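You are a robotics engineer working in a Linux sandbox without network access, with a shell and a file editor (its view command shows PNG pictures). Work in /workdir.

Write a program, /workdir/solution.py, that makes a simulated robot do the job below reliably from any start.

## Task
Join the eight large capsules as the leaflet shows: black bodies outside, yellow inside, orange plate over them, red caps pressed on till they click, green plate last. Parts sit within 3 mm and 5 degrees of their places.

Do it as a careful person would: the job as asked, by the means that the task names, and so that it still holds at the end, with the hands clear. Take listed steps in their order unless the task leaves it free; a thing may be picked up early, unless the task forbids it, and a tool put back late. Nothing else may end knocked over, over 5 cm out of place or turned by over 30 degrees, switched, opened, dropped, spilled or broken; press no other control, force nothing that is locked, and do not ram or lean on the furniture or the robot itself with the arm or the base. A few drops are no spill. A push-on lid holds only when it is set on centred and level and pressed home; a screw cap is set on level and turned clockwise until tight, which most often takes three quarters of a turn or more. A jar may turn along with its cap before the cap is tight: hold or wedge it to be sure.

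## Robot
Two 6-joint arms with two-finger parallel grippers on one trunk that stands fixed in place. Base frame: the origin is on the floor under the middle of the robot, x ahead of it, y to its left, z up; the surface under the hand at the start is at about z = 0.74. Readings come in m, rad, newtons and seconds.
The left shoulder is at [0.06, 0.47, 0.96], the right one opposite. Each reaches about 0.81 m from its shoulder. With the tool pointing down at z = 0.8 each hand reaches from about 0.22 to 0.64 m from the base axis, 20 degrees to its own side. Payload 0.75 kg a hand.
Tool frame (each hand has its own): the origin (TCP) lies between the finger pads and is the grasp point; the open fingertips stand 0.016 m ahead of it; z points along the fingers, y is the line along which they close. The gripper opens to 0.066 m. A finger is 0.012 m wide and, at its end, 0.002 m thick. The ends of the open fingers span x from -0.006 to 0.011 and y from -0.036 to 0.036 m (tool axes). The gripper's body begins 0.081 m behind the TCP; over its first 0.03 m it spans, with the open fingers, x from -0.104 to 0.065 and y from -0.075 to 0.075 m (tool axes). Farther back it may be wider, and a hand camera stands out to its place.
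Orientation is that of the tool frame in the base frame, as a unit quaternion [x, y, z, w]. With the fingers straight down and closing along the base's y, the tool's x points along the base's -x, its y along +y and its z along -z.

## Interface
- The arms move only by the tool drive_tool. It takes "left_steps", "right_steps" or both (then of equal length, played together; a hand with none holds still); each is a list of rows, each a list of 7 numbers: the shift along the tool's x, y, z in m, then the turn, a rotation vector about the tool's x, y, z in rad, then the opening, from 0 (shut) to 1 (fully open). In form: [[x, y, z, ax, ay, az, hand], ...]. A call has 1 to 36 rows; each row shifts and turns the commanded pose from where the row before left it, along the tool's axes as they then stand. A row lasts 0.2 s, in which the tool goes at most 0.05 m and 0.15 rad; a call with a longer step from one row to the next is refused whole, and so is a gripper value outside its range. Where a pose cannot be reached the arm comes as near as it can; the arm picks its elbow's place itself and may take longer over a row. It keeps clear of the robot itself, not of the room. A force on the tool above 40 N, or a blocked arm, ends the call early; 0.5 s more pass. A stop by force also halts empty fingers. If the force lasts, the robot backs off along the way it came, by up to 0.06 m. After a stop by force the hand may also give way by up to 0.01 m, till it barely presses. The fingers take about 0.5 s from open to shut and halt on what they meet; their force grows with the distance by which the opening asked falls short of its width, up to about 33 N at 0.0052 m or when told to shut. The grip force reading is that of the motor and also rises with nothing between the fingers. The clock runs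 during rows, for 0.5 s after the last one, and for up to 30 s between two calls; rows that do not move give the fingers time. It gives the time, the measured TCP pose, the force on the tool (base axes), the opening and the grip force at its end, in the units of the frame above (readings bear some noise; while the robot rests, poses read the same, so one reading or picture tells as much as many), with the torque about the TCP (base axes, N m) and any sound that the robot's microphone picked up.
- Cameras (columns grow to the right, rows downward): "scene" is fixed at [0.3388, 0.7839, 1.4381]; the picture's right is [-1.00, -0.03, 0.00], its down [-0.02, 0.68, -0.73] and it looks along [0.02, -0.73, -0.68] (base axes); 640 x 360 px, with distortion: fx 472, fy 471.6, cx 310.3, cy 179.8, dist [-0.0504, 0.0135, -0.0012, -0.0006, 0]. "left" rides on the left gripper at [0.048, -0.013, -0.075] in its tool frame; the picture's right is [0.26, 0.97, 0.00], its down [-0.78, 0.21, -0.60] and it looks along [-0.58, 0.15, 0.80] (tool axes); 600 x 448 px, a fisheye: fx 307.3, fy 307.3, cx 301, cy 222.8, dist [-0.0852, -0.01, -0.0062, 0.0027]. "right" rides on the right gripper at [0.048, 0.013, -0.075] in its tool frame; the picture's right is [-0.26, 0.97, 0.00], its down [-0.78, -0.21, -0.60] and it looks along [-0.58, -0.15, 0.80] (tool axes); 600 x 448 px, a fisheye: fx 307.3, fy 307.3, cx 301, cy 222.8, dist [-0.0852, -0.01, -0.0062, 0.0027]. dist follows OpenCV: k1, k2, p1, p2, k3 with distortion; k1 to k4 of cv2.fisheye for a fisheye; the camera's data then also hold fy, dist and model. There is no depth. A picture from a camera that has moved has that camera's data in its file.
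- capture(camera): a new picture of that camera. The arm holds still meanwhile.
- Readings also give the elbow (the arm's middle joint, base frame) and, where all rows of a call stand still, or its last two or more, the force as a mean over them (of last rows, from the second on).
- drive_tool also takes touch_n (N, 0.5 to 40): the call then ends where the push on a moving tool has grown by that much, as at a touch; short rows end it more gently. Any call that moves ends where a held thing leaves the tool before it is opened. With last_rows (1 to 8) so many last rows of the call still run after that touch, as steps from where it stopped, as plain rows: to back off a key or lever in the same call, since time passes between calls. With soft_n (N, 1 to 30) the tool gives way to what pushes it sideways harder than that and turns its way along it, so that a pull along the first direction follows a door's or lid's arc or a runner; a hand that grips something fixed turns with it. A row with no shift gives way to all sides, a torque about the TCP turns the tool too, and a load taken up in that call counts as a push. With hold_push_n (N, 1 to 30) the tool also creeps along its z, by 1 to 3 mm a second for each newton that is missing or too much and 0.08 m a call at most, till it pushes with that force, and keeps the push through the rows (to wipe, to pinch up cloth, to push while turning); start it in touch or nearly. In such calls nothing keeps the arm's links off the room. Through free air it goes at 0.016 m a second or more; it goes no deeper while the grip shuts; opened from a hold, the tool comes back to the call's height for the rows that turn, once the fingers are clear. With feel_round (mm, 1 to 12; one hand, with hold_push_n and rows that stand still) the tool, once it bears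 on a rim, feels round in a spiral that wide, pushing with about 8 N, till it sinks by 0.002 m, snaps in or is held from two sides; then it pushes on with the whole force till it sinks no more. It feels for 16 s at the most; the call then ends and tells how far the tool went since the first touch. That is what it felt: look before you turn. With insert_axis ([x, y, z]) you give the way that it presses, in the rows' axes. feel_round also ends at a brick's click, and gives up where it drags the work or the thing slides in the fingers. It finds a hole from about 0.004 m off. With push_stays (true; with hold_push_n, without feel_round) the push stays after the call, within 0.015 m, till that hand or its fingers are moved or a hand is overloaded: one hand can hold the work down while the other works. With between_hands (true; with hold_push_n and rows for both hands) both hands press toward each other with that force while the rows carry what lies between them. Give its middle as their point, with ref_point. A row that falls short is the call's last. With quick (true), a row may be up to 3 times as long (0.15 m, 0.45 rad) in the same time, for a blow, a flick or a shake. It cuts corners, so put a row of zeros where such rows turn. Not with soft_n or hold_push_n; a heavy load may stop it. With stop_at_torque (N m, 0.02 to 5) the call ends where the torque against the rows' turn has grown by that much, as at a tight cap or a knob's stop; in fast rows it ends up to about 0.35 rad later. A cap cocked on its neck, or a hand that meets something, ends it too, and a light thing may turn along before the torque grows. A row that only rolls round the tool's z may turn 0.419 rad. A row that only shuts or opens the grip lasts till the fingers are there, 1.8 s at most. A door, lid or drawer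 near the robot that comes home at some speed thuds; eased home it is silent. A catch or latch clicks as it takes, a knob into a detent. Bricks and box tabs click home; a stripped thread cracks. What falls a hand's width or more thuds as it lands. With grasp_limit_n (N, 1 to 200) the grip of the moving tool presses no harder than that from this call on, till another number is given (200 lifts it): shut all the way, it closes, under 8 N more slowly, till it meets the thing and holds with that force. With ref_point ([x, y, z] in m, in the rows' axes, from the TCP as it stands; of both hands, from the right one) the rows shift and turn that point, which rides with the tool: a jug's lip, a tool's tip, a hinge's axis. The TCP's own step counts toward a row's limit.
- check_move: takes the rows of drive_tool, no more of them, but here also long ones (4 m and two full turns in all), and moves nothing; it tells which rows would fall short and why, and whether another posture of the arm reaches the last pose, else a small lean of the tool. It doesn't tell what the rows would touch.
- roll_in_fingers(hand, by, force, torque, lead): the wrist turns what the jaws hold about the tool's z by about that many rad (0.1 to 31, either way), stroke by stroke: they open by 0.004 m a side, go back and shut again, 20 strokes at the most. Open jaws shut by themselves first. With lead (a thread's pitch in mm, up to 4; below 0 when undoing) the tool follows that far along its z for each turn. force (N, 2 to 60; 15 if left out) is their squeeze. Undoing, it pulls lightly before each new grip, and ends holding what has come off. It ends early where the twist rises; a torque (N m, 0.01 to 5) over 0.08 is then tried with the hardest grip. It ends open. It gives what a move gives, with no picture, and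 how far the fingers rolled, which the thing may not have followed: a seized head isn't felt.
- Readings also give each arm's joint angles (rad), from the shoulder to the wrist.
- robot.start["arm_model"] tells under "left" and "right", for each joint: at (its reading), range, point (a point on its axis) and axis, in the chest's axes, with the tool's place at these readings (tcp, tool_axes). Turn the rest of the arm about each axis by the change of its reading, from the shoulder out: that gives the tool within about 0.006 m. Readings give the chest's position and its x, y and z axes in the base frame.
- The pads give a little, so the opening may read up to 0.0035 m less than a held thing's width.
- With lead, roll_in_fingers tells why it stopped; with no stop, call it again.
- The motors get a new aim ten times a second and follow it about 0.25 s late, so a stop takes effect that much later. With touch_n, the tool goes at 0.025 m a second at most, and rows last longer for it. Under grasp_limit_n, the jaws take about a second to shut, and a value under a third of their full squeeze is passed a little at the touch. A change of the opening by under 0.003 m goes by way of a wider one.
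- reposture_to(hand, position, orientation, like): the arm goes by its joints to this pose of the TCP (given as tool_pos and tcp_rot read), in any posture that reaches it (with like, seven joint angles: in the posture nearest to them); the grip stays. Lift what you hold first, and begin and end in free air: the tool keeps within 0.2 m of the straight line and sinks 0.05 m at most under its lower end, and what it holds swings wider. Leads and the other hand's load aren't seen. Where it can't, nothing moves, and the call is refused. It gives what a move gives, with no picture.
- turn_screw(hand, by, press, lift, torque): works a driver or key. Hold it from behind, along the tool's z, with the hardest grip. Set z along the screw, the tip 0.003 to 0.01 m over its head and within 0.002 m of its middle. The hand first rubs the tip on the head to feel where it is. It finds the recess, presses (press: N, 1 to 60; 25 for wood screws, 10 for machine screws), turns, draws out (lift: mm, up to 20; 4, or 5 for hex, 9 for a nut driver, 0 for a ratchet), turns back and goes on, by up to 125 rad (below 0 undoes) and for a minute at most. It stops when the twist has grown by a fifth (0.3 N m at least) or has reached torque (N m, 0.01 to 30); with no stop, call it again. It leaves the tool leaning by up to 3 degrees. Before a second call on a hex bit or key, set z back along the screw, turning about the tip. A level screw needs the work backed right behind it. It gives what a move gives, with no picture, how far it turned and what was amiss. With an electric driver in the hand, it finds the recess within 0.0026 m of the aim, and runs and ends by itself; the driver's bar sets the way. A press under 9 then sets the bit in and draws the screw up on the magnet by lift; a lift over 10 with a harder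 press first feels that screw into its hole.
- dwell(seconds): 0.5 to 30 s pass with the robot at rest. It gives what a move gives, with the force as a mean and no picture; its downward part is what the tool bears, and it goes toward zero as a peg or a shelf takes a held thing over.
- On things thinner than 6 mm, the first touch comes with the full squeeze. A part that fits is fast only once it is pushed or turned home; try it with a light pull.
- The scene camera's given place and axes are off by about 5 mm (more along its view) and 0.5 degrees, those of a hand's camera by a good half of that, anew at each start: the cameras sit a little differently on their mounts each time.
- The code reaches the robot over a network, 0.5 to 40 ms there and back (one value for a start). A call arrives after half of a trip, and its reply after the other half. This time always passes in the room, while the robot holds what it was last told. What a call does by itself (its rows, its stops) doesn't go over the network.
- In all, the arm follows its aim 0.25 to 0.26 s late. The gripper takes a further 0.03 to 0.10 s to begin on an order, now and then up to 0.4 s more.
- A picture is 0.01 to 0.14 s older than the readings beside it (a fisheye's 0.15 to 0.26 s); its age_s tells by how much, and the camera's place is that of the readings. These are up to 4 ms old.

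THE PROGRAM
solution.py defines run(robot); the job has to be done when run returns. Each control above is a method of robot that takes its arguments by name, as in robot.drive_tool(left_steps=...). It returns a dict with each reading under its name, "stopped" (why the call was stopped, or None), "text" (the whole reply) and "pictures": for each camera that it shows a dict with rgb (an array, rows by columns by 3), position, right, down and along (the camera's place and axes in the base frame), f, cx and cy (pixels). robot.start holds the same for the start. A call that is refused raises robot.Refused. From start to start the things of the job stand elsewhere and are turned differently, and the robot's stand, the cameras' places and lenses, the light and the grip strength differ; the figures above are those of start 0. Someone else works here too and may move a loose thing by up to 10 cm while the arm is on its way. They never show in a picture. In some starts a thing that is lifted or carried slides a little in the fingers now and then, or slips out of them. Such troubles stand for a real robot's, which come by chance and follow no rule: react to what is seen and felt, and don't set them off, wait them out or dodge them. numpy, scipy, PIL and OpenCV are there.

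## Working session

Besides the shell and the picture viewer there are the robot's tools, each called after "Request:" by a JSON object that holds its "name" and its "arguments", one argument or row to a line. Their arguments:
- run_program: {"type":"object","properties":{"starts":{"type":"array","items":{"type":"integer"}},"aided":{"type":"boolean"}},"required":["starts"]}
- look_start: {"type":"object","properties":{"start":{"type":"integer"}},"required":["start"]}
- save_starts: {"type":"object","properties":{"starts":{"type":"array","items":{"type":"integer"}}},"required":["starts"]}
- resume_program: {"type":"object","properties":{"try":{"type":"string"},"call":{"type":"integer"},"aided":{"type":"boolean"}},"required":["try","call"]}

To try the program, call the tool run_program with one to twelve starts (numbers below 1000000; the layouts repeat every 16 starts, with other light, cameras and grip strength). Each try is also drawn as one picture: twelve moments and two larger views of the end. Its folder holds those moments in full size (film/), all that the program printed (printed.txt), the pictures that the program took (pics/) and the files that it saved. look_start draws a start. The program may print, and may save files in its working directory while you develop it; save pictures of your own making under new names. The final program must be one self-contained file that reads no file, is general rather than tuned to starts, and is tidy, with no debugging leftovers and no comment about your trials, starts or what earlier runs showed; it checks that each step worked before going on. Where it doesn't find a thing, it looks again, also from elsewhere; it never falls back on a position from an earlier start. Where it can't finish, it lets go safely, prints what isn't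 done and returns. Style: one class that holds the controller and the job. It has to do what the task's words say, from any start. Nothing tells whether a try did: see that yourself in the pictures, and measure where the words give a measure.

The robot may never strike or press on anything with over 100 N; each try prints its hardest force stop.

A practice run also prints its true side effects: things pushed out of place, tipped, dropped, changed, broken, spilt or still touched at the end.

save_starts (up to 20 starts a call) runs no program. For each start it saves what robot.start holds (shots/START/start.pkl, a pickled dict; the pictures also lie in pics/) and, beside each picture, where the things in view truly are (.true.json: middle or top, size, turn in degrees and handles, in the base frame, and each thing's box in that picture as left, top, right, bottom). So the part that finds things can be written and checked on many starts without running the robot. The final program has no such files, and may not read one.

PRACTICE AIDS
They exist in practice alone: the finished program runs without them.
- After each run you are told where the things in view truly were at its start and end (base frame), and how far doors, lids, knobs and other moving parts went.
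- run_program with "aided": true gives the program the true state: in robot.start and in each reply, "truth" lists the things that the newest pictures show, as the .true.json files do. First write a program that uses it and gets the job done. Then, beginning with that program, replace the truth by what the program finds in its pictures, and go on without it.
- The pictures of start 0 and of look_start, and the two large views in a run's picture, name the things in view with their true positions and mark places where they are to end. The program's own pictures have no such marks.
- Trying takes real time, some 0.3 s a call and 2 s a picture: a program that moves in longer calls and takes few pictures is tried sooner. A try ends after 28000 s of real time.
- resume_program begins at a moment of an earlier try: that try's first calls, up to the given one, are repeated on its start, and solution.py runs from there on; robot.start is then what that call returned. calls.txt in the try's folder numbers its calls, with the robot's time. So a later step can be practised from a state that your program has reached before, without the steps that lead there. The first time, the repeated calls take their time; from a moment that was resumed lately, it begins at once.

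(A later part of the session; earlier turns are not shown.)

Request:
{"name": "run_program", "arguments": {
  "starts": [45,46,33,34,35,37,39,40,41,42,43,44],
  "aided": true
}}

```text
start 45: the program ran to its end; ended at 1646 s after 991 calls; force stops 0; side effects: none; picture: runs/033_start45/film.png
truly, at the start (base frame, m): large charcoal capsule body middle [0.299, 0.067, 0.747], turned 95.0 degrees; large turmeric capsule body middle [0.375, 0.259, 0.757], turned -71.0 degrees; large turmeric capsule body middle [0.33, -0.006, 0.769], turned 63.0 degrees; large charcoal capsule body middle [0.578, 0.202, 0.769], turned 56.0 degrees; large charcoal capsule body middle [0.516, 0.285, 0.757], turned -176.0 degrees; large turmeric capsule body middle [0.459, -0.23, 0.769], turned 51.0 degrees; large turmeric capsule body middle [0.557, 0.114, 0.769], turned -20.0 degrees; large charcoal capsule body middle [0.562, 0.047, 0.769], turned -87.0 degrees; large middle plate middle [0.395, -0.09, 0.767], turned -90.0 degrees; large capping plate middle [0.578, -0.435, 0.756], turned -75.0 degrees; large red cap middle [0.306, -0.276, 0.75], turned 44.0 degrees; large red cap middle [0.389, -0.469, 0.75], turned -107.0 degrees; large red cap middle [0.453, -0.101, 0.762], turned 178.0 degrees; large red cap middle [0.34, -0.298, 0.762], turned 78.0 degrees; large red cap middle [0.594, 0.01, 0.762], turned 19.0 degrees; large red cap middle [0.467, -0.357, 0.762], turned 99.0 degrees
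truly, at the end (base frame, m): large charcoal capsule body middle [0.506, -0.144, 0.781], turned -64.0 degrees; large turmeric capsule body middle [0.506, -0.108, 0.781], turned -80.0 degrees; large charcoal capsule body middle [0.534, -0.036, 0.781], turned 86.0 degrees; large charcoal capsule body middle [0.507, -0.036, 0.781], turned -45.0 degrees; large turmeric capsule body middle [0.534, -0.108, 0.781], turned -81.0 degrees; large turmeric capsule body middle [0.534, -0.072, 0.781], turned 15.0 degrees; large charcoal capsule body middle [0.534, -0.144, 0.781], turned 168.0 degrees; large middle plate middle [0.519, -0.09, 0.781], turned -90.0 degrees; large capping plate middle [0.52, -0.09, 0.79], turned -90.0 degrees; large red cap middle [0.506, -0.144, 0.795], turned -129.0 degrees; large red cap middle [0.506, -0.072, 0.795], turned 14.0 degrees; large red cap middle [0.534, -0.108, 0.795], turned -79.0 degrees; large red cap middle [0.534, -0.036, 0.795], turned -111.0 degrees; large red cap middle [0.534, -0.144, 0.795], turned -111.0 degrees; large red cap middle [0.534, -0.072, 0.795], turned 36.0 degrees; large red cap middle [0.506, -0.108, 0.795], turned -29.0 degrees
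done

start 46: the program ran to its end; ended at 1572 s after 907 calls; force stops 0; side effects: none; picture: runs/033_start46/film.png
truly, at the start (base frame, m): large charcoal capsule body middle [0.42, 0.225, 0.769], turned -6.0 degrees; large turmeric capsule body middle [0.677, 0.223, 0.769], turned -146.0 degrees; large turmeric capsule body middle [0.618, 0.172, 0.769], turned -42.0 degrees; large charcoal capsule body middle [0.673, -0.051, 0.769], turned 77.0 degrees; large charcoal capsule body middle [0.382, 0.252, 0.769], turned 57.0 degrees; large turmeric capsule body middle [0.504, 0.218, 0.769], turned -100.0 degrees; large turmeric capsule body middle [0.358, -0.027, 0.757], turned 90.0 degrees; large charcoal capsule body middle [0.391, 0.295, 0.769], turned -84.0 degrees; large middle plate middle [0.445, 0.01, 0.767], turned -90.0 degrees; large capping plate middle [0.511, -0.398, 0.746], turned -7.0 degrees; large red cap middle [0.425, -0.263, 0.762], turned 143.0 degrees; large red cap middle [0.379, -0.323, 0.75], turned 156.0 degrees; large red cap middle [0.538, -0.282, 0.762], turned -137.0 degrees; large red cap middle [0.687, -0.124, 0.762], turned 162.0 degrees; large red cap middle [0.61, -0.256, 0.762], turned 141.0 degrees; large red cap middle [0.469, -0.138, 0.762], turned -127.0 degrees
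truly, at the end (base frame, m): large middle plate middle [0.57, 0.01, 0.781], turned -90.0 degrees; large capping plate middle [0.57, 0.009, 0.79], turned -90.0 degrees; large red cap middle [0.556, -0.009, 0.795], turned -37.0 degrees; large red cap middle [0.557, 0.027, 0.795], turned -84.0 degrees; large red cap middle [0.556, -0.044, 0.795], turned 170.0 degrees; large red cap middle [0.584, -0.044, 0.795], turned -143.0 degrees; large red cap middle [0.585, 0.027, 0.795], turned -148.0 degrees; large red cap middle [0.584, -0.009, 0.795], turned 178.0 degrees; large red cap middle [0.585, 0.064, 0.795], turned 36.0 degrees; large red cap middle [0.557, 0.063, 0.795], turned -124.0 degrees; green t-shirt middle [0.521, 0.75, 0.77], its own corners (two of the hem, then the upper outer ends) [[0.421, 0.766, 0.746], [0.565, 0.832, 0.753], [0.563, 0.804, 0.745], [0.441, 0.708, 0.745]], the middle of its top edge [0.556, 0.731, 0.754], 22% lying open; cloth tray middle [0.475, -0.825, 0.762], turned -90.0 degrees
done

start 33: the program ran to its end; ended at 1381 s after 856 calls; force stops 0; side effects: none; picture: runs/033_start33/film.png
truly, at the start (base frame, m): large charcoal capsule body middle [0.596, 0.068, 0.769], turned -8.0 degrees; large turmeric capsule body middle [0.585, 0.435, 0.757], turned 60.0 degrees; large turmeric capsule body middle [0.351, 0.29, 0.769], turned 10.0 degrees; large charcoal capsule body middle [0.599, 0.164, 0.769], turned 12.0 degrees; large charcoal capsule body middle [0.546, 0.288, 0.769], turned -51.0 degrees; large turmeric capsule body middle [0.311, 0.346, 0.757], turned -76.0 degrees; large turmeric capsule body middle [0.356, 0.248, 0.769], turned -113.0 degrees; large charcoal capsule body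 middle [0.613, 0.254, 0.769], turned -103.0 degrees; large middle plate middle [0.395, 0.11, 0.767], turned -90.0 degrees; large capping plate middle [0.578, -0.214, 0.756], turned -179.0 degrees; large red cap middle [0.312, -0.119, 0.75], turned -145.0 degrees; large red cap middle [0.39, -0.055, 0.762], turned 61.0 degrees; large red cap middle [0.597, -0.108, 0.762], turned 79.0 degrees; large red cap middle [0.451, 0.041, 0.762], turned 157.0 degrees; large red cap middle [0.556, -0.062, 0.762], turned 7.0 degrees; large red cap middle [0.33, 0.088, 0.762], turned 160.0 degrees
truly, at the end (base frame, m): large middle plate middle [0.52, 0.11, 0.781], turned 90.0 degrees; large capping plate middle [0.52, 0.11, 0.79], turned 90.0 degrees; large red cap middle [0.506, 0.164, 0.795], turned 39.0 degrees; large red cap middle [0.506, 0.056, 0.795], turned 58.0 degrees; large red cap middle [0.507, 0.092, 0.795], turned -128.0 degrees; large red cap middle [0.534, 0.091, 0.795], turned 156.0 degrees; large red cap middle [0.533, 0.128, 0.795], turned -98.0 degrees; large red cap middle [0.534, 0.164, 0.795], turned -50.0 degrees; large red cap middle [0.506, 0.128, 0.795], turned 0.0 degrees; large red cap middle [0.534, 0.056, 0.795], turned -177.0 degrees; cloth tray middle [0.425, -0.725, 0.762], turned -90.0 degrees; green t-shirt middle [0.471, 0.85, 0.77], its own corners (two of the hem, then the upper outer ends) [[0.37, 0.866, 0.746], [0.514, 0.932, 0.753], [0.512, 0.905, 0.745], [0.391, 0.809, 0.745]], the middle of its top edge [0.505, 0.831, 0.754], 22% lying open
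done

start 34: the program ran to its end; ended at 1779 s after 1016 calls; force stops 0; side effects: none; picture: runs/033_start34/film.png
truly, at the start (base frame, m): large charcoal capsule body middle [0.601, -0.073, 0.769], turned 148.0 degrees; large turmeric capsule body middle [0.339, 0.172, 0.769], turned -14.0 degrees; large turmeric capsule body middle [0.555, 0.094, 0.769], turned 157.0 degrees; large charcoal capsule body middle [0.312, -0.186, 0.757], turned -72.0 degrees; large charcoal capsule body middle [0.542, 0.257, 0.769], turned -80.0 degrees; large turmeric capsule body middle [0.555, -0.19, 0.769], turned 78.0 degrees; large turmeric capsule body middle [0.314, -0.137, 0.757], turned 2.0 degrees; large charcoal capsule body middle [0.614, 0.183, 0.769], turned 32.0 degrees; large middle plate middle [0.395, -0.04, 0.767], turned -90.0 degrees; large capping plate middle [0.61, -0.253, 0.77], turned -90.0 degrees; large red cap middle [0.309, -0.055, 0.75], turned -9.0 degrees; large red cap middle [0.397, -0.208, 0.762], turned -25.0 degrees; large red cap middle [0.473, -0.318, 0.762], turned -147.0 degrees; large red cap middle [0.463, -0.221, 0.762], turned 82.0 degrees; large red cap middle [0.339, 0.062, 0.762], turned -78.0 degrees; large red cap middle [0.295, -0.017, 0.75], turned 85.0 degrees
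truly, at the end (base frame, m): large middle plate middle [0.519, -0.04, 0.781], turned -90.0 degrees; large capping plate middle [0.52, -0.04, 0.79], turned -90.0 degrees; large red cap middle [0.534, 0.014, 0.795], turned -167.0 degrees; large red cap middle [0.534, -0.058, 0.795], turned 156.0 degrees; large red cap middle [0.506, -0.058, 0.795], turned 28.0 degrees; large red cap middle [0.534, -0.094, 0.795], turned -30.0 degrees; large red cap middle [0.534, -0.023, 0.795], turned -151.0 degrees; large red cap middle [0.506, -0.093, 0.795], turned -73.0 degrees; large red cap middle [0.506, -0.021, 0.795], turned -82.0 degrees; large red cap middle [0.506, 0.014, 0.795], turned 98.0 degrees; cloth tray middle [0.425, -0.875, 0.762], turned -90.0 degrees
done

start 35: the program ran to its end; ended at 1727 s after 1128 calls; force stops 0; side effects: none; picture: runs/033_start35/film.png
truly, at the start (base frame, m): large charcoal capsule body middle [0.515, 0.214, 0.769], turned -45.0 degrees; large turmeric capsule body middle [0.567, 0.076, 0.769], turned 161.0 degrees; large turmeric capsule body middle [0.607, -0.031, 0.757], turned 9.0 degrees; large charcoal capsule body middle [0.55, 0.221, 0.769], turned 56.0 degrees; large charcoal capsule body middle [0.28, 0.074, 0.769], turned -102.0 degrees; large turmeric capsule body middle [0.572, 0.018, 0.769], turned 146.0 degrees; large turmeric capsule body middle [0.316, 0.296, 0.769], turned 111.0 degrees; large charcoal capsule body middle [0.279, 0.12, 0.769], turned -129.0 degrees; large middle plate middle [0.345, 0.01, 0.767], turned -90.0 degrees; large capping plate middle [0.493, -0.326, 0.756], turned 84.0 degrees; large red cap middle [0.639, -0.107, 0.749], turned -155.0 degrees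; large red cap middle [0.247, -0.036, 0.75], turned -133.0 degrees; large red cap middle [0.312, -0.144, 0.762], turned 127.0 degrees; large red cap middle [0.394, -0.142, 0.762], turned -140.0 degrees; large red cap middle [0.539, -0.025, 0.762], turned -83.0 degrees; large red cap middle [0.398, -0.097, 0.762], turned -168.0 degrees
truly, at the end (base frame, m): large charcoal capsule body middle [0.456, 0.064, 0.781], turned -11.0 degrees; large middle plate middle [0.47, 0.01, 0.781], turned -90.0 degrees; large capping plate middle [0.493, -0.327, 0.756], turned 84.0 degrees; large red cap middle [0.484, 0.065, 0.795], turned -138.0 degrees; large red cap middle [0.334, -0.078, 0.762], turned -85.0 degrees; large red cap middle [0.457, -0.044, 0.795], turned -77.0 degrees; large red cap middle [0.485, 0.029, 0.795], turned 129.0 degrees; large red cap middle [0.485, -0.044, 0.795], turned -173.0 degrees; large red cap middle [0.484, -0.007, 0.795], turned -164.0 degrees; large red cap middle [0.457, 0.028, 0.795], turned 124.0 degrees; large red cap middle [0.457, -0.008, 0.795], turned -3.0 degrees; green t-shirt middle [0.421, 0.75, 0.77], its own corners (two of the hem, then the upper outer ends) [[0.321, 0.766, 0.746], [0.465, 0.832, 0.753], [0.463, 0.804, 0.745], [0.341, 0.708, 0.745]], the middle of its top edge [0.456, 0.731, 0.754], 22% lying open; cloth tray middle [0.375, -0.825, 0.762], turned -90.0 degrees; washing basket middle [0.417, 0.875, 0.77], turned -90.0 degrees
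not done: step 17 (red), step 18 (green)

start 37: the program ran to its end; ended at 1703 s after 964 calls; force stops 0; side effects: none; picture: runs/033_start37/film.png
truly, at the start (base frame, m): large charcoal capsule body middle [0.401, 0.443, 0.757], turned -132.0 degrees; large turmeric capsule body middle [0.409, 0.288, 0.769], turned 17.0 degrees; large turmeric capsule body middle [0.404, 0.409, 0.769], turned 78.0 degrees; large charcoal capsule body middle [0.601, 0.454, 0.757], turned 16.0 degrees; large charcoal capsule body middle [0.363, 0.255, 0.757], turned -157.0 degrees; large turmeric capsule body middle [0.462, 0.486, 0.757], turned 88.0 degrees; large turmeric capsule body middle [0.646, 0.262, 0.769], turned -17.0 degrees; large charcoal capsule body middle [0.686, 0.193, 0.769], turned 173.0 degrees; large middle plate middle [0.445, 0.11, 0.767], turned -90.0 degrees; large capping plate middle [0.66, -0.103, 0.77], turned -90.0 degrees; large red cap middle [0.438, -0.262, 0.749], turned 50.0 degrees; large red cap middle [0.694, 0.163, 0.762], turned -170.0 degrees; large red cap middle [0.421, -0.146, 0.762], turned -135.0 degrees; large red cap middle [0.609, -0.231, 0.75], turned 164.0 degrees; large red cap middle [0.494, 0.243, 0.762], turned 158.0 degrees; large red cap middle [0.516, -0.055, 0.762], turned -90.0 degrees
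truly, at the end (base frame, m): large middle plate middle [0.57, 0.11, 0.781], turned -90.0 degrees; large capping plate middle [0.57, 0.11, 0.79], turned -90.0 degrees; large red cap middle [0.555, 0.128, 0.795], turned -168.0 degrees; large red cap middle [0.583, 0.092, 0.795], turned -135.0 degrees; large red cap middle [0.556, 0.056, 0.795], turned -44.0 degrees; large red cap middle [0.555, 0.093, 0.795], turned 173.0 degrees; large red cap middle [0.584, 0.129, 0.795], turned 29.0 degrees; large red cap middle [0.584, 0.056, 0.795], turned -46.0 degrees; large red cap middle [0.584, 0.164, 0.795], turned 178.0 degrees; large red cap middle [0.555, 0.165, 0.795], turned -148.0 degrees; cloth tray middle [0.475, -0.725, 0.762], turned -90.0 degrees
done

start 39: the program ran to its end; ended at 1986 s after 1192 calls; force stops 0; side effects: none; picture: runs/033_start39/film.png
truly, at the start (base frame, m): large charcoal capsule body middle [0.5, 0.199, 0.769], turned -128.0 degrees; large turmeric capsule body middle [0.288, -0.066, 0.769], turned 27.0 degrees; large turmeric capsule body middle [0.545, -0.199, 0.769], turned -67.0 degrees; large charcoal capsule body middle [0.416, 0.169, 0.769], turned 141.0 degrees; large charcoal capsule body middle [0.392, 0.265, 0.757], turned -32.0 degrees; large turmeric capsule body middle [0.31, 0.079, 0.769], turned 175.0 degrees; large turmeric capsule body middle [0.387, -0.215, 0.769], turned -77.0 degrees; large charcoal capsule body middle [0.576, 0.095, 0.769], turned -140.0 degrees; large middle plate middle [0.345, -0.09, 0.767], turned -90.0 degrees; large capping plate middle [0.548, -0.466, 0.746], turned -12.0 degrees; large red cap middle [0.551, -0.076, 0.762], turned -112.0 degrees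; large red cap middle [0.522, -0.362, 0.762], turned -45.0 degrees; large red cap middle [0.538, -0.315, 0.762], turned -36.0 degrees; large red cap middle [0.262, -0.184, 0.75], turned -97.0 degrees; large red cap middle [0.499, -0.234, 0.762], turned 9.0 degrees; large red cap middle [0.34, -0.428, 0.75], turned -22.0 degrees
truly, at the end (base frame, m): large middle plate middle [0.47, -0.09, 0.781], turned 90.0 degrees; large capping plate middle [0.469, -0.09, 0.79], turned -90.0 degrees; large red cap middle [0.483, -0.108, 0.795], turned -105.0 degrees; large red cap middle [0.456, -0.071, 0.795], turned 106.0 degrees; large red cap middle [0.456, -0.144, 0.795], turned -2.0 degrees; large red cap middle [0.456, -0.109, 0.795], turned 92.0 degrees; large red cap middle [0.484, -0.144, 0.795], turned -16.0 degrees; large red cap middle [0.455, -0.037, 0.795], turned 106.0 degrees; large red cap middle [0.483, -0.036, 0.795], turned -137.0 degrees; large red cap middle [0.484, -0.072, 0.795], turned -139.0 degrees; green t-shirt middle [0.421, 0.65, 0.77], its own corners (two of the hem, then the upper outer ends) [[0.32, 0.666, 0.746], [0.464, 0.732, 0.753], [0.462, 0.705, 0.745], [0.341, 0.609, 0.745]], the middle of its top edge [0.455, 0.631, 0.754], 22% lying open; washing basket middle [0.417, 0.775, 0.77], turned -90.0 degrees; orange t-shirt middle [0.41, 0.889, 0.779], its own corners (two of the hem, then the upper outer ends) [[0.404, 0.935, 0.747], [0.398, 0.894, 0.745], [0.338, 0.843, 0.745], [0.512, 0.909, 0.745]], the middle of its top edge [0.424, 0.836, 0.751], 20% lying open; cloth tray middle [0.375, -0.925, 0.762], turned -90.0 degrees
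done

start 40: the program ran to its end; ended at 2197 s after 1297 calls; force stops 0; side effects: none; picture: runs/033_start40/film.png
truly, at the start (base frame, m): large charcoal capsule body middle [0.621, 0.118, 0.769], turned -33.0 degrees; large turmeric capsule body middle [0.317, 0.247, 0.757], turned -5.0 degrees; large turmeric capsule body middle [0.591, 0.066, 0.769], turned -23.0 degrees; large charcoal capsule body middle [0.31, 0.069, 0.757], turned 76.0 degrees; large charcoal capsule body middle [0.603, 0.281, 0.769], turned -103.0 degrees; large turmeric capsule body middle [0.632, 0.172, 0.769], turned 32.0 degrees; large turmeric capsule body middle [0.315, 0.153, 0.757], turned 135.0 degrees; large charcoal capsule body middle [0.545, 0.356, 0.769], turned 30.0 degrees; large middle plate middle [0.395, 0.06, 0.767], turned -90.0 degrees; large capping plate middle [0.61, -0.153, 0.77], turned -90.0 degrees; large red cap middle [0.313, -0.223, 0.75], turned 106.0 degrees; large red cap middle [0.587, -0.279, 0.75], turned -46.0 degrees; large red cap middle [0.338, -0.287, 0.75], turned 153.0 degrees; large red cap middle [0.407, -0.069, 0.762], turned -16.0 degrees; large red cap middle [0.532, -0.128, 0.762], turned 65.0 degrees; large red cap middle [0.462, -0.102, 0.762], turned 145.0 degrees
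truly, at the end (base frame, m): large middle plate middle [0.521, 0.06, 0.781], turned -90.0 degrees; large capping plate middle [0.52, 0.061, 0.79], turned -90.0 degrees; large red cap middle [0.506, 0.043, 0.795], turned -60.0 degrees; large red cap middle [0.507, 0.079, 0.795], turned -135.0 degrees; large red cap middle [0.506, 0.115, 0.795], turned -138.0 degrees; large red cap middle [0.534, 0.079, 0.795], turned 8.0 degrees; large red cap middle [0.534, 0.043, 0.795], turned 109.0 degrees; large red cap middle [0.534, 0.007, 0.795], turned -150.0 degrees; large red cap middle [0.506, 0.007, 0.795], turned -25.0 degrees; large red cap middle [0.535, 0.115, 0.795], turned -110.0 degrees; cloth tray middle [0.425, -0.775, 0.762], turned -90.0 degrees
done

start 41: the program ran to its end; ended at 1272 s after 763 calls; force stops 0; side effects: none; picture: runs/033_start41/film.png
truly, at the start (base frame, m): large charcoal capsule body middle [0.309, 0.152, 0.757], turned -105.0 degrees; large turmeric capsule body middle [0.446, 0.108, 0.769], turned -77.0 degrees; large turmeric capsule body middle [0.337, 0.096, 0.769], turned -13.0 degrees; large charcoal capsule body middle [0.303, 0.028, 0.757], turned 94.0 degrees; large charcoal capsule body middle [0.403, 0.327, 0.757], turned -44.0 degrees; large turmeric capsule body middle [0.551, 0.24, 0.769], turned 72.0 degrees; large turmeric capsule body middle [0.462, 0.156, 0.769], turned 117.0 degrees; large charcoal capsule body middle [0.449, 0.288, 0.757], turned 87.0 degrees; large middle plate middle [0.395, -0.04, 0.767], turned -90.0 degrees; large capping plate middle [0.61, -0.253, 0.77], turned -90.0 degrees; large red cap middle [0.398, -0.367, 0.75], turned -39.0 degrees; large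 red cap middle [0.339, -0.203, 0.762], turned -54.0 degrees; large red cap middle [0.668, -0.296, 0.75], turned 157.0 degrees; large red cap middle [0.308, -0.064, 0.75], turned 173.0 degrees; large red cap middle [0.302, -0.142, 0.75], turned -129.0 degrees; large red cap middle [0.614, 0.03, 0.762], turned -60.0 degrees
truly, at the end (base frame, m): large charcoal capsule body middle [0.534, 0.014, 0.781], turned 56.0 degrees; large turmeric capsule body middle [0.534, -0.058, 0.781], turned -125.0 degrees; large turmeric capsule body middle [0.506, -0.057, 0.781], turned -64.0 degrees; large charcoal capsule body middle [0.534, -0.093, 0.781], turned 11.0 degrees; large charcoal capsule body middle [0.505, 0.014, 0.781], turned 123.0 degrees; large turmeric capsule body middle [0.507, -0.021, 0.781], turned 145.0 degrees; large turmeric capsule body middle [0.534, -0.022, 0.781], turned -135.0 degrees; large charcoal capsule body middle [0.505, -0.094, 0.781], turned -173.0 degrees; large middle plate middle [0.52, -0.04, 0.781], turned -90.0 degrees; large red cap middle [0.534, 0.014, 0.795], turned 15.0 degrees; large red cap middle [0.534, -0.093, 0.795], turned -39.0 degrees; large red cap middle [0.534, -0.058, 0.795], turned -149.0 degrees; green t-shirt middle [0.471, 0.7, 0.77], its own corners (two of the hem, then the upper outer ends) [[0.37, 0.716, 0.746], [0.514, 0.782, 0.753], [0.512, 0.755, 0.745], [0.391, 0.659, 0.745]], the middle of its top edge [0.505, 0.681, 0.754], 22% lying open; washing basket middle [0.467, 0.825, 0.77], turned -90.0 degrees; cloth tray middle [0.425, -0.875, 0.762], turned -90.0 degrees
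done

start 42: the program ran to its end; ended at 2051 s after 1245 calls; force stops 0; side effects: none; picture: runs/033_start42/film.png
truly, at the start (base frame, m): large charcoal capsule body middle [0.612, 0.113, 0.769], turned -69.0 degrees; large turmeric capsule body middle [0.592, 0.307, 0.769], turned 74.0 degrees; large turmeric capsule body middle [0.615, 0.074, 0.769], turned -25.0 degrees; large charcoal capsule body middle [0.541, 0.256, 0.769], turned -52.0 degrees; large charcoal capsule body middle [0.476, 0.424, 0.757], turned 95.0 degrees; large turmeric capsule body middle [0.355, 0.271, 0.769], turned 114.0 degrees; large turmeric capsule body middle [0.59, 0.351, 0.769], turned 111.0 degrees; large charcoal capsule body middle [0.559, 0.408, 0.757], turned -115.0 degrees; large middle plate middle [0.395, 0.06, 0.767], turned -90.0 degrees; large capping plate middle [0.61, -0.153, 0.77], turned -90.0 degrees; large red cap middle [0.316, -0.027, 0.75], turned 162.0 degrees; large red cap middle [0.475, 0.196, 0.762], turned 5.0 degrees; large red cap middle [0.594, 0.04, 0.762], turned 129.0 degrees; large red cap middle [0.514, -0.288, 0.75], turned 42.0 degrees; large red cap middle [0.309, 0.04, 0.75], turned 0.0 degrees; large red cap middle [0.345, -0.243, 0.762], turned 118.0 degrees
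truly, at the end (base frame, m): large middle plate middle [0.52, 0.06, 0.781], turned -90.0 degrees; large capping plate middle [0.52, 0.061, 0.804], turned -90.0 degrees; large red cap middle [0.534, 0.115, 0.795], turned -76.0 degrees; large red cap middle [0.534, 0.078, 0.795], turned -157.0 degrees; large red cap middle [0.534, 0.007, 0.795], turned 136.0 degrees; large red cap middle [0.506, 0.077, 0.794], turned -75.0 degrees; large red cap middle [0.534, 0.042, 0.795], turned 157.0 degrees; large red cap middle [0.506, 0.042, 0.795], turned -90.0 degrees; large red cap middle [0.506, 0.006, 0.795], turned 48.0 degrees; large red cap middle [0.506, 0.115, 0.795], turned 163.0 degrees; cloth tray middle [0.425, -0.775, 0.762], turned -90.0 degrees; green t-shirt middle [0.471, 0.8, 0.77], its own corners (two of the hem, then the upper outer ends) [[0.371, 0.816, 0.746], [0.515, 0.882, 0.753], [0.513, 0.854, 0.745], [0.391, 0.758, 0.745]], the middle of its top edge [0.506, 0.781, 0.754], 22% lying open
not done: step 18 (green)

start 43: the program ran to its end; ended at 1455 s after 872 calls; force stops 0; side effects: none; picture: runs/033_start43/film.png
truly, at the start (base frame, m): large charcoal capsule body middle [0.377, 0.238, 0.757], turned 29.0 degrees; large turmeric capsule body middle [0.488, 0.075, 0.769], turned -79.0 degrees; large turmeric capsule body middle [0.369, 0.273, 0.757], turned 49.0 degrees; large charcoal capsule body middle [0.478, 0.262, 0.757], turned 28.0 degrees; large charcoal capsule body middle [0.426, 0.268, 0.757], turned -44.0 degrees; large turmeric capsule body middle [0.539, 0.124, 0.769], turned -24.0 degrees; large turmeric capsule body middle [0.307, 0.046, 0.769], turned -107.0 degrees; large charcoal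 capsule body middle [0.553, 0.039, 0.769], turned 11.0 degrees; large middle plate middle [0.345, -0.09, 0.767], turned -90.0 degrees; large capping plate middle [0.576, -0.39, 0.758], turned -1.0 degrees; large red cap middle [0.51, -0.244, 0.762], turned -166.0 degrees; large red cap middle [0.278, -0.137, 0.762], turned 122.0 degrees; large red cap middle [0.314, -0.311, 0.762], turned 50.0 degrees; large red cap middle [0.373, -0.212, 0.762], turned -142.0 degrees; large red cap middle [0.319, -0.456, 0.75], turned 155.0 degrees; large red cap middle [0.29, -0.074, 0.762], turned -104.0 degrees
truly, at the end (base frame, m): large charcoal capsule body middle [0.484, -0.036, 0.781], turned -77.0 degrees; large turmeric capsule body middle [0.484, -0.108, 0.781], turned -6.0 degrees; large charcoal capsule body middle [0.457, -0.144, 0.781], turned 3.0 degrees; large charcoal capsule body middle [0.456, -0.036, 0.781], turned 128.0 degrees; large turmeric capsule body middle [0.484, -0.072, 0.781], turned 12.0 degrees; large turmeric capsule body middle [0.456, -0.109, 0.781], turned 126.0 degrees; large charcoal capsule body middle [0.484, -0.144, 0.781], turned -64.0 degrees; large middle plate middle [0.47, -0.09, 0.781], turned 90.0 degrees; large capping plate middle [0.47, -0.091, 0.79], turned 90.0 degrees; large red cap middle [0.484, -0.144, 0.795], turned -22.0 degrees; large red cap middle [0.456, -0.144, 0.795], turned -169.0 degrees; large red cap middle [0.456, -0.109, 0.795], turned -146.0 degrees; large red cap middle [0.484, -0.072, 0.795], turned -1.0 degrees; large red cap middle [0.456, -0.036, 0.795], turned 60.0 degrees; large red cap middle [0.484, -0.036, 0.795], turned 31.0 degrees; large red cap middle [0.484, -0.108, 0.795], turned 152.0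 degrees
done

start 44: the program ran to its end; ended at 1433 s after 880 calls; force stops 0; side effects: none; picture: runs/033_start44/film.png
truly, at the start (base frame, m): large charcoal capsule body middle [0.346, 0.355, 0.769], turned 46.0 degrees; large turmeric capsule body middle [0.451, 0.073, 0.769], turned -105.0 degrees; large turmeric capsule body middle [0.608, 0.235, 0.769], turned 158.0 degrees; large charcoal capsule body middle [0.44, -0.07, 0.769], turned 12.0 degrees; large charcoal capsule body middle [0.334, 0.391, 0.757], turned 33.0 degrees; large turmeric capsule body middle [0.373, -0.061, 0.769], turned -159.0 degrees; large turmeric capsule body middle [0.454, 0.253, 0.769], turned -26.0 degrees; large charcoal capsule body middle [0.455, 0.135, 0.769], turned 4.0 degrees; large middle plate middle [0.395, 0.06, 0.767], turned -90.0 degrees; large capping plate middle [0.622, 0.023, 0.758], turned 91.0 degrees; large red cap middle [0.302, -0.179, 0.75], turned -36.0 degrees; large red cap middle [0.297, 0.178, 0.75], turned 66.0 degrees; large red cap middle [0.453, 0.104, 0.762], turned -89.0 degrees; large red cap middle [0.655, -0.226, 0.75], turned -157.0 degrees; large red cap middle [0.549, -0.125, 0.762], turned 15.0 degrees; large red cap middle [0.347, -0.239, 0.762], turned -23.0 degrees
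truly, at the end (base frame, m): large middle plate middle [0.52, 0.06, 0.781], turned -90.0 degrees; large capping plate middle [0.52, 0.06, 0.79], turned 90.0 degrees; large red cap middle [0.506, 0.006, 0.795], turned 166.0 degrees; large red cap middle [0.534, 0.077, 0.795], turned -68.0 degrees; large red cap middle [0.534, 0.006, 0.795], turned -136.0 degrees; large red cap middle [0.535, 0.114, 0.795], turned 77.0 degrees; large red cap middle [0.534, 0.042, 0.795], turned -56.0 degrees; large red cap middle [0.507, 0.042, 0.795], turned 134.0 degrees; large red cap middle [0.506, 0.115, 0.795], turned -179.0 degrees; large red cap middle [0.506, 0.077, 0.795], turned 164.0 degrees; cloth tray middle [0.425, -0.775, 0.762], turned -90.0 degrees
done
```

```bash
cd /workdir; for r in runs/033*; do echo "== $r"; grep "SETBACK\|STRAIGHT\|PRESS\|SEARCH\|FETCH\|out of reach\|heard" $r/dev.log | cut -c1-130 | sed 's/SETBACK do_step/SB/' ; done
```

```text
== runs/033_start33
 313   504 SB the left arm was stopped: stopped in row 6 (left hand): the held thing left the tool; the commanded pos
 313   504 SETBACK check_grip the orange part is not in the left hand
 315   507 SEARCH orange
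== runs/033_start34
 114   221 SB the yellow part is not where it was seen
 124   246 SB the yellow part is not where it was seen
 260   484 SB the black part is not where it was seen
 261   486 SEARCH black
 271   507 SB the black part is not where it was seen
 272   508 SEARCH black
 283   536 SB the black part is not where it was seen
 284   538 SEARCH black
 733  1252   PRESS (-0.2,-0.2,802.0) tilt 6.2
 758  1295   PRESS (-0.0,-0.5,803.8) tilt 4.5
 783  1339   PRESS (0.2,-0.4,803.1) tilt 7.0
 807  1378 SB the green part is not in its seat
 816  1390   PRESS (-0.2,0.1,802.3) tilt 7.1
 842  1434   PRESS (-1.3,-1.2,804.0) tilt 6.6
 864  1466   PRESS (-0.4,-0.3,802.4) tilt 7.0
 889  1503 SB the green part is not in its seat
 900  1535   PRESS (-0.7,-1.0,802.8) tilt 7.0
 924  1574   PRESS (-0.2,-0.7,803.7) tilt 5.4
 948  1616   PRESS (-0.3,1.0,807.1) tilt 8.0
 975  1666 SB the green part is not in its seat
 976  1667 SEARCH green
== runs/033_start35
 156   292 SB the yellow part is not where it was seen
 666  1072 SB there is no way to take the red part
 727  1166   FETCH
 743  1192   FETCH
 756  1213 SEARCH red
 898  1443 SB the red part does not go into its place
 968  1516 SETBACK set_aside the red part does not go into its place
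1090  1670 SB the red part does not go into its place
1105  1690 SB the red part has moved
1110  1696 SB the red part has moved
1115  1702 SB the red part has moved
1120  1709 SB the red part has moved
1125  1716 SB the red part has moved
== runs/033_start37
 558   940 SB the red part is not where it was seen
 779  1335   PRESS (-0.1,-0.6,806.5) tilt 1.1
 804  1379   PRESS (0.0,-0.7,805.1) tilt 0.7
 831  1424   PRESS (-0.5,-0.3,802.8) tilt 5.0
 854  1462 SB the green part is not in its seat
 864  1483   PRESS (-0.3,0.5,806.0) tilt 0.6
 887  1519 SB the green part is not in its seat
 899  1547   PRESS (-0.5,-0.4,807.2) tilt 8.4
 923  1589 SB the green part is not in its seat
 924  1591 SEARCH green
== runs/033_start39
  81   178 SB the yellow part is not where it was seen
 855  1362   PRESS (0.7,-0.3,798.9) tilt 4.6
 878  1401   PRESS (0.2,-0.5,799.6) tilt 5.0
 902  1434   PRESS (0.2,-0.9,798.9) tilt 5.1
 926  1466 SB the green part is not in its seat
 935  1488   PRESS (0.1,-1.1,799.4) tilt 5.1
 959  1522   PRESS (0.0,-0.9,799.1) tilt 5.1
 985  1564   PRESS (0.4,-0.6,798.7) tilt 4.8
1011  1609 SB the green part is not in its seat
1020  1628   PRESS (0.2,-0.4,798.5) tilt 5.1
1045  1674   PRESS (0.2,-0.6,798.7) tilt 4.8
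1070  1717   PRESS (-0.1,-1.0,799.7) tilt 4.6
1097  1754 SB the green part is not in its seat
1098  1756 SEARCH green
1144  1903   PRESS (0.1,-0.5,799.4) tilt 5.1
1166  1939   PRESS (0.2,-1.4,799.2) tilt 5.0
== runs/033_start40
 763  1211   PRESS (0.4,0.0,799.3) tilt 4.5
 787  1250   PRESS (-0.1,0.4,800.7) tilt 4.8
 811  1292   PRESS (0.3,-0.1,798.9) tilt 4.8
 835  1332 SB the green part is not in its seat
 844  1350   PRESS (0.1,-0.9,799.5) tilt 5.5
 870  1392   PRESS (0.2,0.7,797.4) tilt 5.1
 892  1431   PRESS (0.4,0.2,798.6) tilt 4.9
 918  1473 SB the green part is not in its seat
 927  1495   PRESS (-0.3,0.8,796.9) tilt 4.7
 953  1542   PRESS (-0.3,1.0,800.0) tilt 4.3
 977  1584   PRESS (0.5,0.2,798.1) tilt 4.5
1001  1628 SB the green part is not in its seat
1002  1629 SEARCH green
1049  1778   PRESS (0.2,-0.2,798.9) tilt 4.6
1076  1823   PRESS (-0.1,0.3,798.6) tilt 5.1
1101  1872   PRESS (0.2,0.1,798.8) tilt 5.0
1127  1912 SB the green part is not in its seat
1136  1928   PRESS (1.3,-0.4,796.4) tilt 4.9
1160  1968   PRESS (-0.1,-0.9,799.8) tilt 5.8
1186  2016   PRESS (0.2,0.1,799.2) tilt 5.1
1212  2057 SB the green part is not in its seat
1221  2070   PRESS (-0.5,-0.3,799.3) tilt 5.3
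1245  2102   PRESS (-0.1,-0.1,798.9) tilt 5.6
1268  2147   PRESS (-0.3,-0.2,800.6) tilt 5.6
== runs/033_start41
== runs/033_start42
 411   644 SB the red part has moved
 412   646 SEARCH red
 853  1298   PRESS (-0.2,-0.9,804.0) tilt 6.6
 877  1336 SB the green part is not in its seat
 888  1351   PRESS (0.7,-1.3,802.5) tilt 7.9
 913  1392 SB the green part is not in its seat
 924  1414   PRESS (-0.6,-0.8,802.7) tilt 6.6
 948  1452 SB the green part is not in its seat
 949  1454 SEARCH green
1000  1616   PRESS (-0.3,-0.2,804.8) tilt 7.1
1025  1658   PRESS (-0.1,-0.4,803.8) tilt 6.0
1051  1704 SB the green part is not in its seat
1062  1728   PRESS (-0.6,-0.9,802.3) tilt 6.8
1088  1766 SB the green part is not in its seat
1100  1788   PRESS (-0.1,0.4,803.4) tilt 7.2
1126  1830 SB the green part is not in its seat
1139  1856   PRESS (0.0,-1.2,803.1) tilt 6.6
1167  1907 SB the green part is not in its seat
1179  1932   PRESS (0.0,0.1,803.3) tilt 7.5
1205  1970 SB the green part is not in its seat
1216  1992   PRESS (-0.0,-0.9,802.0) tilt 6.3
1241  2035 SB the green part is not in its seat
== runs/033_start43
  48   121 SB the yellow part is not where it was seen
  57   139 SB the yellow part is not where it was seen
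  66   158 SB the yellow part is not where it was seen
 817  1365 SB the right arm was stopped: stopped in row 10 (right hand): the held thing left the tool; the commanded 
 817  1365 SETBACK check_grip the green part is not in the right hand
 819  1368 SEARCH green
== runs/033_start44
 854  1386   PRESS (0.2,0.6,799.4) tilt 5.3
== runs/033_start45
 409   709   STRAIGHTEN (4.6,2.5,0.0)
 428   751   STRAIGHTEN (4.5,-2.8,0.0)
 542   917 SB the red part is not where it was seen
 897  1493   PRESS (0.2,-0.4,804.2) tilt 4.8
 921  1531   PRESS (-0.3,-0.6,803.0) tilt 2.9
 947  1573 SB the green part is not in its seat
 958  1588   PRESS (0.1,1.2,805.3) tilt 8.3
 984  1630 SB the green part is not in its seat
== runs/033_start46
 357   604 SB the red part has moved
 672  1176 SB there is no way to take the red part
 720  1244   FETCH
```

```bash
cd /workdir; for n in 42 39 40 34 37 45 44 33 41 43 46; do echo "== $n"; awk '/STEP 17/{f=1} f' runs/033_start$n/dev.log | grep -v "look sc\|confirm" | awk '/final/{g=1} g' | head -12 | cut -c1-330 | grep "route\|hold\|settle\|lower\|is_seated" | awk '/final/{print; next} {a[NR]=$0} /is_seated/{for(i=NR-5;i<=NR;i++) if (i in a) print a[i]; exit}'; done
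```

```text
== 42
 793  1207   route right cost 1.3 final pitch -44
 808  1225   hold gap 57.3 sc 43 sh 0.34 chg (-0.6,-0.1,-0.3) [0.  0.3 0.1] true-est(-0.6,1.3,-0.1) tilt 0/0
 810  1228   settle n 2 (0.3,0.1,1.3)
 825  1247   lower left 9.0  (1.3,0.9,36.5)-1 (1.2,1.3,34.9)2 (-0.1,0.1,28.7)2 (0.5,0.5,27.6)2 (1.6,-0.4,25.6)2 (1.4,-0.3,19.4)2 (1.8,-0.5,15.1)3 (1.8,-0.4,14.4)5 (2.0,-0.2,14.1)10 P2[13, 9, -2] (0.7,-1.4,14.5)-2 P4[9, 6, 6] (0.9,-1.3,12.4)6 (1.1,-0.7,12.3)3 (1.3,-0.8,12.0)6 P7[10, 10, 7] (1.3,-1.8,8.9)7 (1.5,-1.4,9.4)6 (1.8,-1.
 831  1254   lower left 8.0  (0.9,-1.8,10.8)-1 (1.5,-1.3,10.1)-2 (1.6,-1.3,9.3)7 P2[-9, -8, 7] (1.7,-1.4,8.8)7 P4[-6, -4, 10] (1.6,-1.4,8.4)10 P7[9, 8, 9] (1.1,-1.6,8.0)9
 839  1265   lower left 8.2  (1.2,-1.4,10.8)1 (1.7,-1.5,12.2)6 (1.9,-1.3,12.0)7 P2[2, 1, 2] (1.2,-1.3,9.2)2 (1.0,-1.1,9.4)3 (1.3,-1.0,9.2)5 P4[0, 0, 7] (1.4,-1.2,8.7)7 P7[-2, 1, 9] (1.1,-1.6,8.2)9
 843  1268   is_seated False sc 38 sh 0.26 true-est(0.0,0.0,12.5) tilt 6/0
== 39
 794  1261   route right cost 0.1 final pitch -25
 813  1292   hold gap 56.7 sc 40 sh 0.32 chg (-0.0,-0.0,-0.1) [-0.2  0.1 -0.1] true-est(-1.0,-0.5,-0.1) tilt 2/1
 815  1294   settle n 2 (0.3,-0.3,0.1)
 825  1306   lower left 11.7  (1.5,0.6,35.1)-1 (0.8,0.7,32.2)2 (-0.2,0.1,27.5)2 (0.6,-0.0,24.1)2 (1.3,1.3,19.3)1 (0.5,1.3,15.5)2 (1.2,0.8,13.8)7 (1.5,1.6,13.2)11 P2[8, 7, -2] (1.2,0.2,13.2)-2 P4[5, 3, 6] (1.0,0.4,12.2)6 P7[6, 6, 10] (1.2,0.4,11.7)10
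 834  1318   lower left 7.3  (1.2,1.4,14.9)-1 (1.2,1.1,13.4)2 (1.3,1.3,11.2)6 (1.4,1.4,11.0)7 P2[10, 10, -4] (0.5,0.1,11.2)-4 P4[8, 6, 4] (0.4,0.2,10.7)4 P7[7, 9, 6] (0.3,0.3,9.2)6 (1.1,0.8,9.6)5 (1.2,0.8,7.3)11
 841  1327   lower left 7.9  (0.6,0.2,11.0)-2 (0.3,0.6,9.4)4 (1.3,0.8,8.9)7 (1.3,0.8,7.8)12 P2[6, 6, 5] (1.1,0.6,8.0)5 P4[5, 4, 10] (1.1,0.7,7.9)10 P7[5, 6, 9] (1.0,0.6,7.9)9
 845  1330   is_seated False sc 46 sh 0.33 true-est(0.0,0.0,8.5) tilt 5/0
== 40
 695  1110   route right cost 1.2 final pitch -44
 717  1137   hold gap 57.5 sc 49 sh 0.37 chg (0.6,0.1,0.1) [-0.  -0.3 -0.1] true-est(-0.6,0.6,-0.5) tilt 0/0
 721  1143   settle n 4 (0.3,-0.4,2.0)
 732  1157   lower left 12.6  (1.3,0.4,37.2)-1 (1.4,0.7,36.1)2 (1.9,0.8,34.4)2 (1.3,0.3,28.8)2 (1.4,0.7,25.2)2 (0.9,0.7,19.7)2 (0.8,0.6,16.7)2 (1.2,0.7,15.1)4 (1.4,0.9,14.9)9 P2[11, 10, -2] (0.9,-0.6,14.6)-2 P4[10, 9, 5] (0.6,-0.6,13.8)5 P7[12, 12, 8] (0.2,-1.1,12.6)8
 740  1168   lower left 13.3  (-0.1,-1.0,13.6)-4 (0.2,0.0,15.2)4 (1.3,0.3,14.7)8 P2[9, 7, -2] (0.5,-1.0,13.7)-2 P4[0, 1, 7] (0.4,-1.1,12.6)7 P7[6, 7, 6] (-0.1,-1.4,10.6)6 (-0.2,0.1,13.4)4 (0.5,0.6,13.3)8
 749  1179   lower left 8.8  (0.0,0.0,19.2)-1 (0.2,0.3,18.5)2 (0.7,0.2,14.2)5 (0.8,0.6,12.4)8 P2[8, 6, 3] (0.5,-0.1,10.3)3 (0.7,0.1,11.1)3 (1.2,0.7,10.3)8 P4[7, 6, 7] (1.1,0.2,9.8)7 P7[11, 11, 8] (0.2,-0.4,8.8)8
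 753  1183   is_seated False sc 63 sh 0.38 true-est(1.0,0.0,8.5) tilt 5/0
== 34
 670  1160   route right cost 0.2 final pitch -29
 686  1180   hold gap 57.2 sc 48 sh 0.38 chg (0.0,0.1,-0.1) [ 0. -0.  0.] true-est(-0.7,0.2,-0.1) tilt 0/0
 695  1193   settle n 9 (0.9,-1.4,0.8)
 706  1207   lower left 11.8  (2.0,-0.7,35.9)-2 (2.4,-0.9,34.9)1 (3.5,-0.5,32.8)3 (3.2,-0.6,29.6)2 (2.0,0.4,26.1)2 (1.7,0.6,21.0)4 (1.0,0.3,14.0)3 (1.8,0.8,14.1)4 (2.0,0.7,13.2)8 P2[11, 7, 0] (1.0,0.6,12.7)-0 P4[1, 3, 7] (1.3,0.2,12.2)7 P7[4, 4, 10] (1.0,-0.5,11.8)10
 712  1214   lower left 13.5  (0.9,-0.5,14.1)-2 (0.8,0.0,14.6)1 (1.3,0.6,13.7)7 P2[12, 8, -1] (1.1,-0.6,13.7)-1 P4[1, 2, 8] (0.9,-0.7,13.7)8 P7[7, 7, 8] (0.8,-1.0,13.5)8
 719  1223   lower left 12.8  (0.9,0.3,20.5)1 (0.8,0.4,18.3)2 (0.8,0.4,15.9)1 (1.2,0.1,13.2)8 P2[6, 4, 2] (0.8,-0.4,13.0)2 P4[6, 5, 6] (0.4,-0.8,12.9)6 P7[13, 11, 7] (0.6,-1.0,12.8)7
 723  1228   is_seated False sc 33 sh 0.23 true-est(0.0,0.0,11.5) tilt 7/0
== 37
 721  1247   route left cost 0.3 final pitch -31
 735  1268   hold gap 57.5 sc 44 sh 0.34 chg (-0.0,-0.1,-0.2) [0.1 0.1 0. ] true-est(0.3,0.1,-0.5) tilt 0/0
 744  1281   settle n 9 (1.4,-0.4,0.4)
 754  1293   lower left 13.4  (2.5,-1.0,35.4)-0 (2.4,-0.7,31.3)2 (0.8,-0.4,26.6)2 (-0.9,-0.7,23.3)2 (0.0,0.4,17.1)2 (-0.6,-0.3,15.4)2 (0.5,-0.7,14.6)5 (0.7,-1.2,13.8)10 P2[8, -5, -1] (0.4,0.3,14.0)-1 P4[3, -2, 10] (0.0,0.4,13.5)10 P7[-1, -1, 11] (-0.1,0.7,13.4)11
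 760  1301   lower left 13.5  (-0.5,0.1,15.1)-1 (-0.2,-0.5,14.7)3 (0.4,-0.7,14.2)8 P2[10, -5, 6] (0.5,0.3,13.9)6 P4[8, -3, 8] (-0.2,0.5,13.7)8 P7[-4, -1, 10] (-0.2,1.0,13.5)10
 766  1309   lower left 13.0  (-0.8,0.9,15.5)-3 (-0.4,-0.0,15.4)4 (-0.2,-0.3,14.6)10 P2[2, -3, 5] (-0.8,0.7,13.6)5 P4[-9, 3, 4] (-0.3,0.8,13.7)4 P7[4, -4, 10] (-0.3,1.0,13.0)10
 770  1313   is_seated False sc 58 sh 0.41 true-est(0.0,0.0,13.5) tilt 1/0
== 45
 838  1410   route right cost 0.1 final pitch -29
 858  1436   hold gap 56.9 sc 47 sh 0.34 chg (-0.1,-0.1,0.0) [-0.2 -0.  -0.1] true-est(-1.9,-0.0,0.4) tilt 1/0
 862  1442   settle n 4 (0.6,-0.2,1.6)
 872  1454   lower left 13.8  (1.8,0.6,36.6)-1 (2.4,0.6,34.8)2 (0.0,-0.6,27.7)1 (0.7,-0.5,26.2)1 (0.5,0.0,21.4)2 (0.5,0.5,16.8)2 (1.8,0.9,14.5)4 (1.9,1.2,14.2)10 P2[10, 7, 0] (1.0,0.3,14.2)0 P4[-1, 0, 6] (0.6,0.1,13.9)6 P7[4, 4, 10] (0.9,0.1,13.8)10
 879  1463   lower left 12.5  (1.3,-0.0,15.9)-1 (0.6,0.0,14.4)2 (1.6,1.0,13.5)6 (2.0,1.1,13.2)10 P2[10, 6, -1] (1.3,-0.1,13.2)-1 P4[0, 0, 8] (1.0,-0.1,12.7)8 P7[5, 4, 11] (1.0,-0.2,12.5)11
 885  1470   lower left 14.2  (1.1,0.7,17.6)-0 (0.7,0.8,15.6)2 (1.8,1.1,14.3)8 P2[9, 6, 0] (1.2,-0.1,14.0)0 P4[7, 4, 9] (0.6,0.0,14.1)9 P7[9, 7, 10] (0.6,-0.1,14.2)10
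 889  1474   is_seated False sc 55 sh 0.38 true-est(0.0,0.0,13.5) tilt 6/0
== 44
 783  1284   route left cost 0.2 final pitch -29
== 33
 813  1317   route left cost 0.1 final pitch -24
 828  1343   hold gap 56.9 sc 49 sh 0.36 chg (-1.1,0.1,3.7) [ 0.2  0.  -0.1] true-est(-0.5,0.6,-1.0) tilt 1/0
 830  1344   hold gap 56.9 sc 51 sh 0.37 chg (-0.0,0.0,0.0) [0.1 0.  0. ] true-est(-0.4,1.0,-0.4) tilt 1/0
 835  1351   settle n 5 (-0.4,-0.3,0.6)
 845  1363   lower left 13.9  (0.9,-1.0,35.7)-2 (-0.1,-0.3,31.1)0 (-0.8,0.2,27.8)1 (-0.5,0.2,26.1)2 (0.4,-1.0,21.7)3 (0.4,-1.1,16.0)3 (0.5,-1.0,14.7)3 (0.7,-1.2,14.3)10 P2[5, -4, 3] (0.4,-0.8,14.3)3 P4[1, -2, 9] (0.5,-0.1,14.1)9 P7[8, -6, 11] (0.1,0.3,13.9)11
 850  1370   lower left 1.8  (0.1,0.2,15.9)-2 (0.1,-1.0,14.1)1 (0.4,-0.8,9.6)2 (0.7,-1.0,6.1)2 (0.5,-1.0,1.8)4
 854  1373   is_seated True sc 51 sh 0.34 true-est(0.0,0.0,-0.5) tilt 0/0
== 41
 726  1215   route right cost 0.2 final pitch -30
 742  1242   hold gap 57.0 sc 55 sh 0.42 chg (-0.8,-0.0,0.8) [-0.   0.1  0.1] true-est(1.0,0.3,-2.0) tilt 0/0
 744  1246   hold gap 57.0 sc 50 sh 0.38 chg (-0.1,-0.1,0.1) [-0.  0. -0.] true-est(0.0,-0.5,-0.5) tilt 0/0
 746  1247   hold gap 57.0 sc 50 sh 0.39 chg (0.0,0.0,-0.1) [-0.1 -0.  -0. ] true-est(-0.5,-0.3,-0.7) tilt 0/0
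 748  1250   settle n 2 (0.4,-0.2,1.6)
 757  1260   lower left 1.5  (1.5,0.6,36.7)-1 (0.6,-0.2,32.4)1 (-0.1,-1.1,28.3)1 (0.5,-0.4,27.0)2 (1.1,0.8,21.2)3 (1.1,0.8,16.3)1 (0.9,0.5,13.9)1 (0.7,0.4,7.4)2 (1.1,0.7,7.2)1 (1.0,0.7,1.5)5
 761  1264   is_seated True sc 51 sh 0.34 true-est(0.0,1.0,-0.5) tilt 0/0
== 43
 805  1343   route right cost 0.7 final pitch -20
 809  1353   settle n 1 (-0.6,0.6,0.1)
 813  1358   settle n 2 (0.4,-0.1,0.5)
 823  1374   is_seated False sc 0.37 true-est(0.0,1.0,0.5) tilt 0/0
== 46
 866  1505   route left cost 1.7 final pitch -39
 879  1531   hold gap 57.6 sc 43 sh 0.35 chg (-0.0,0.1,0.3) [-0.1  0.1 -0.1] true-est(-0.2,-0.6,0.1) tilt 0/0
 881  1533   hold gap 57.6 sc 43 sh 0.35 chg (0.1,0.0,0.1) [ 0.  -0.1  0.1] true-est(-1.0,-0.1,-0.2) tilt 0/0
 885  1538   settle n 4 (0.3,0.5,1.4)
 896  1552   lower left 13.1  (1.4,-0.2,36.5)-1 (1.7,-0.6,36.2)2 (0.1,-0.0,28.6)1 (-0.4,0.2,25.3)2 (0.8,-0.3,22.9)2 (0.3,0.3,16.1)2 (0.1,-0.5,15.6)2 (1.1,-0.5,13.9)6 (1.2,-0.7,13.8)7 P2[14, -10, -1] (0.6,0.7,14.3)-1 P4[12, -8, 6] (0.4,0.8,13.6)6 P7[12, -9, 9] (0.4,1.0,13.1)9
 901  1559   lower left 0.3  (0.4,1.2,14.8)-3 (0.8,0.0,15.2)3 (0.4,-0.2,9.6)3 (0.9,-0.2,7.3)4 (0.7,-0.5,0.3)4
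 905  1563   is_seated True sc 63 sh 0.41 true-est(0.0,-1.0,-0.5) tilt 0/0
```

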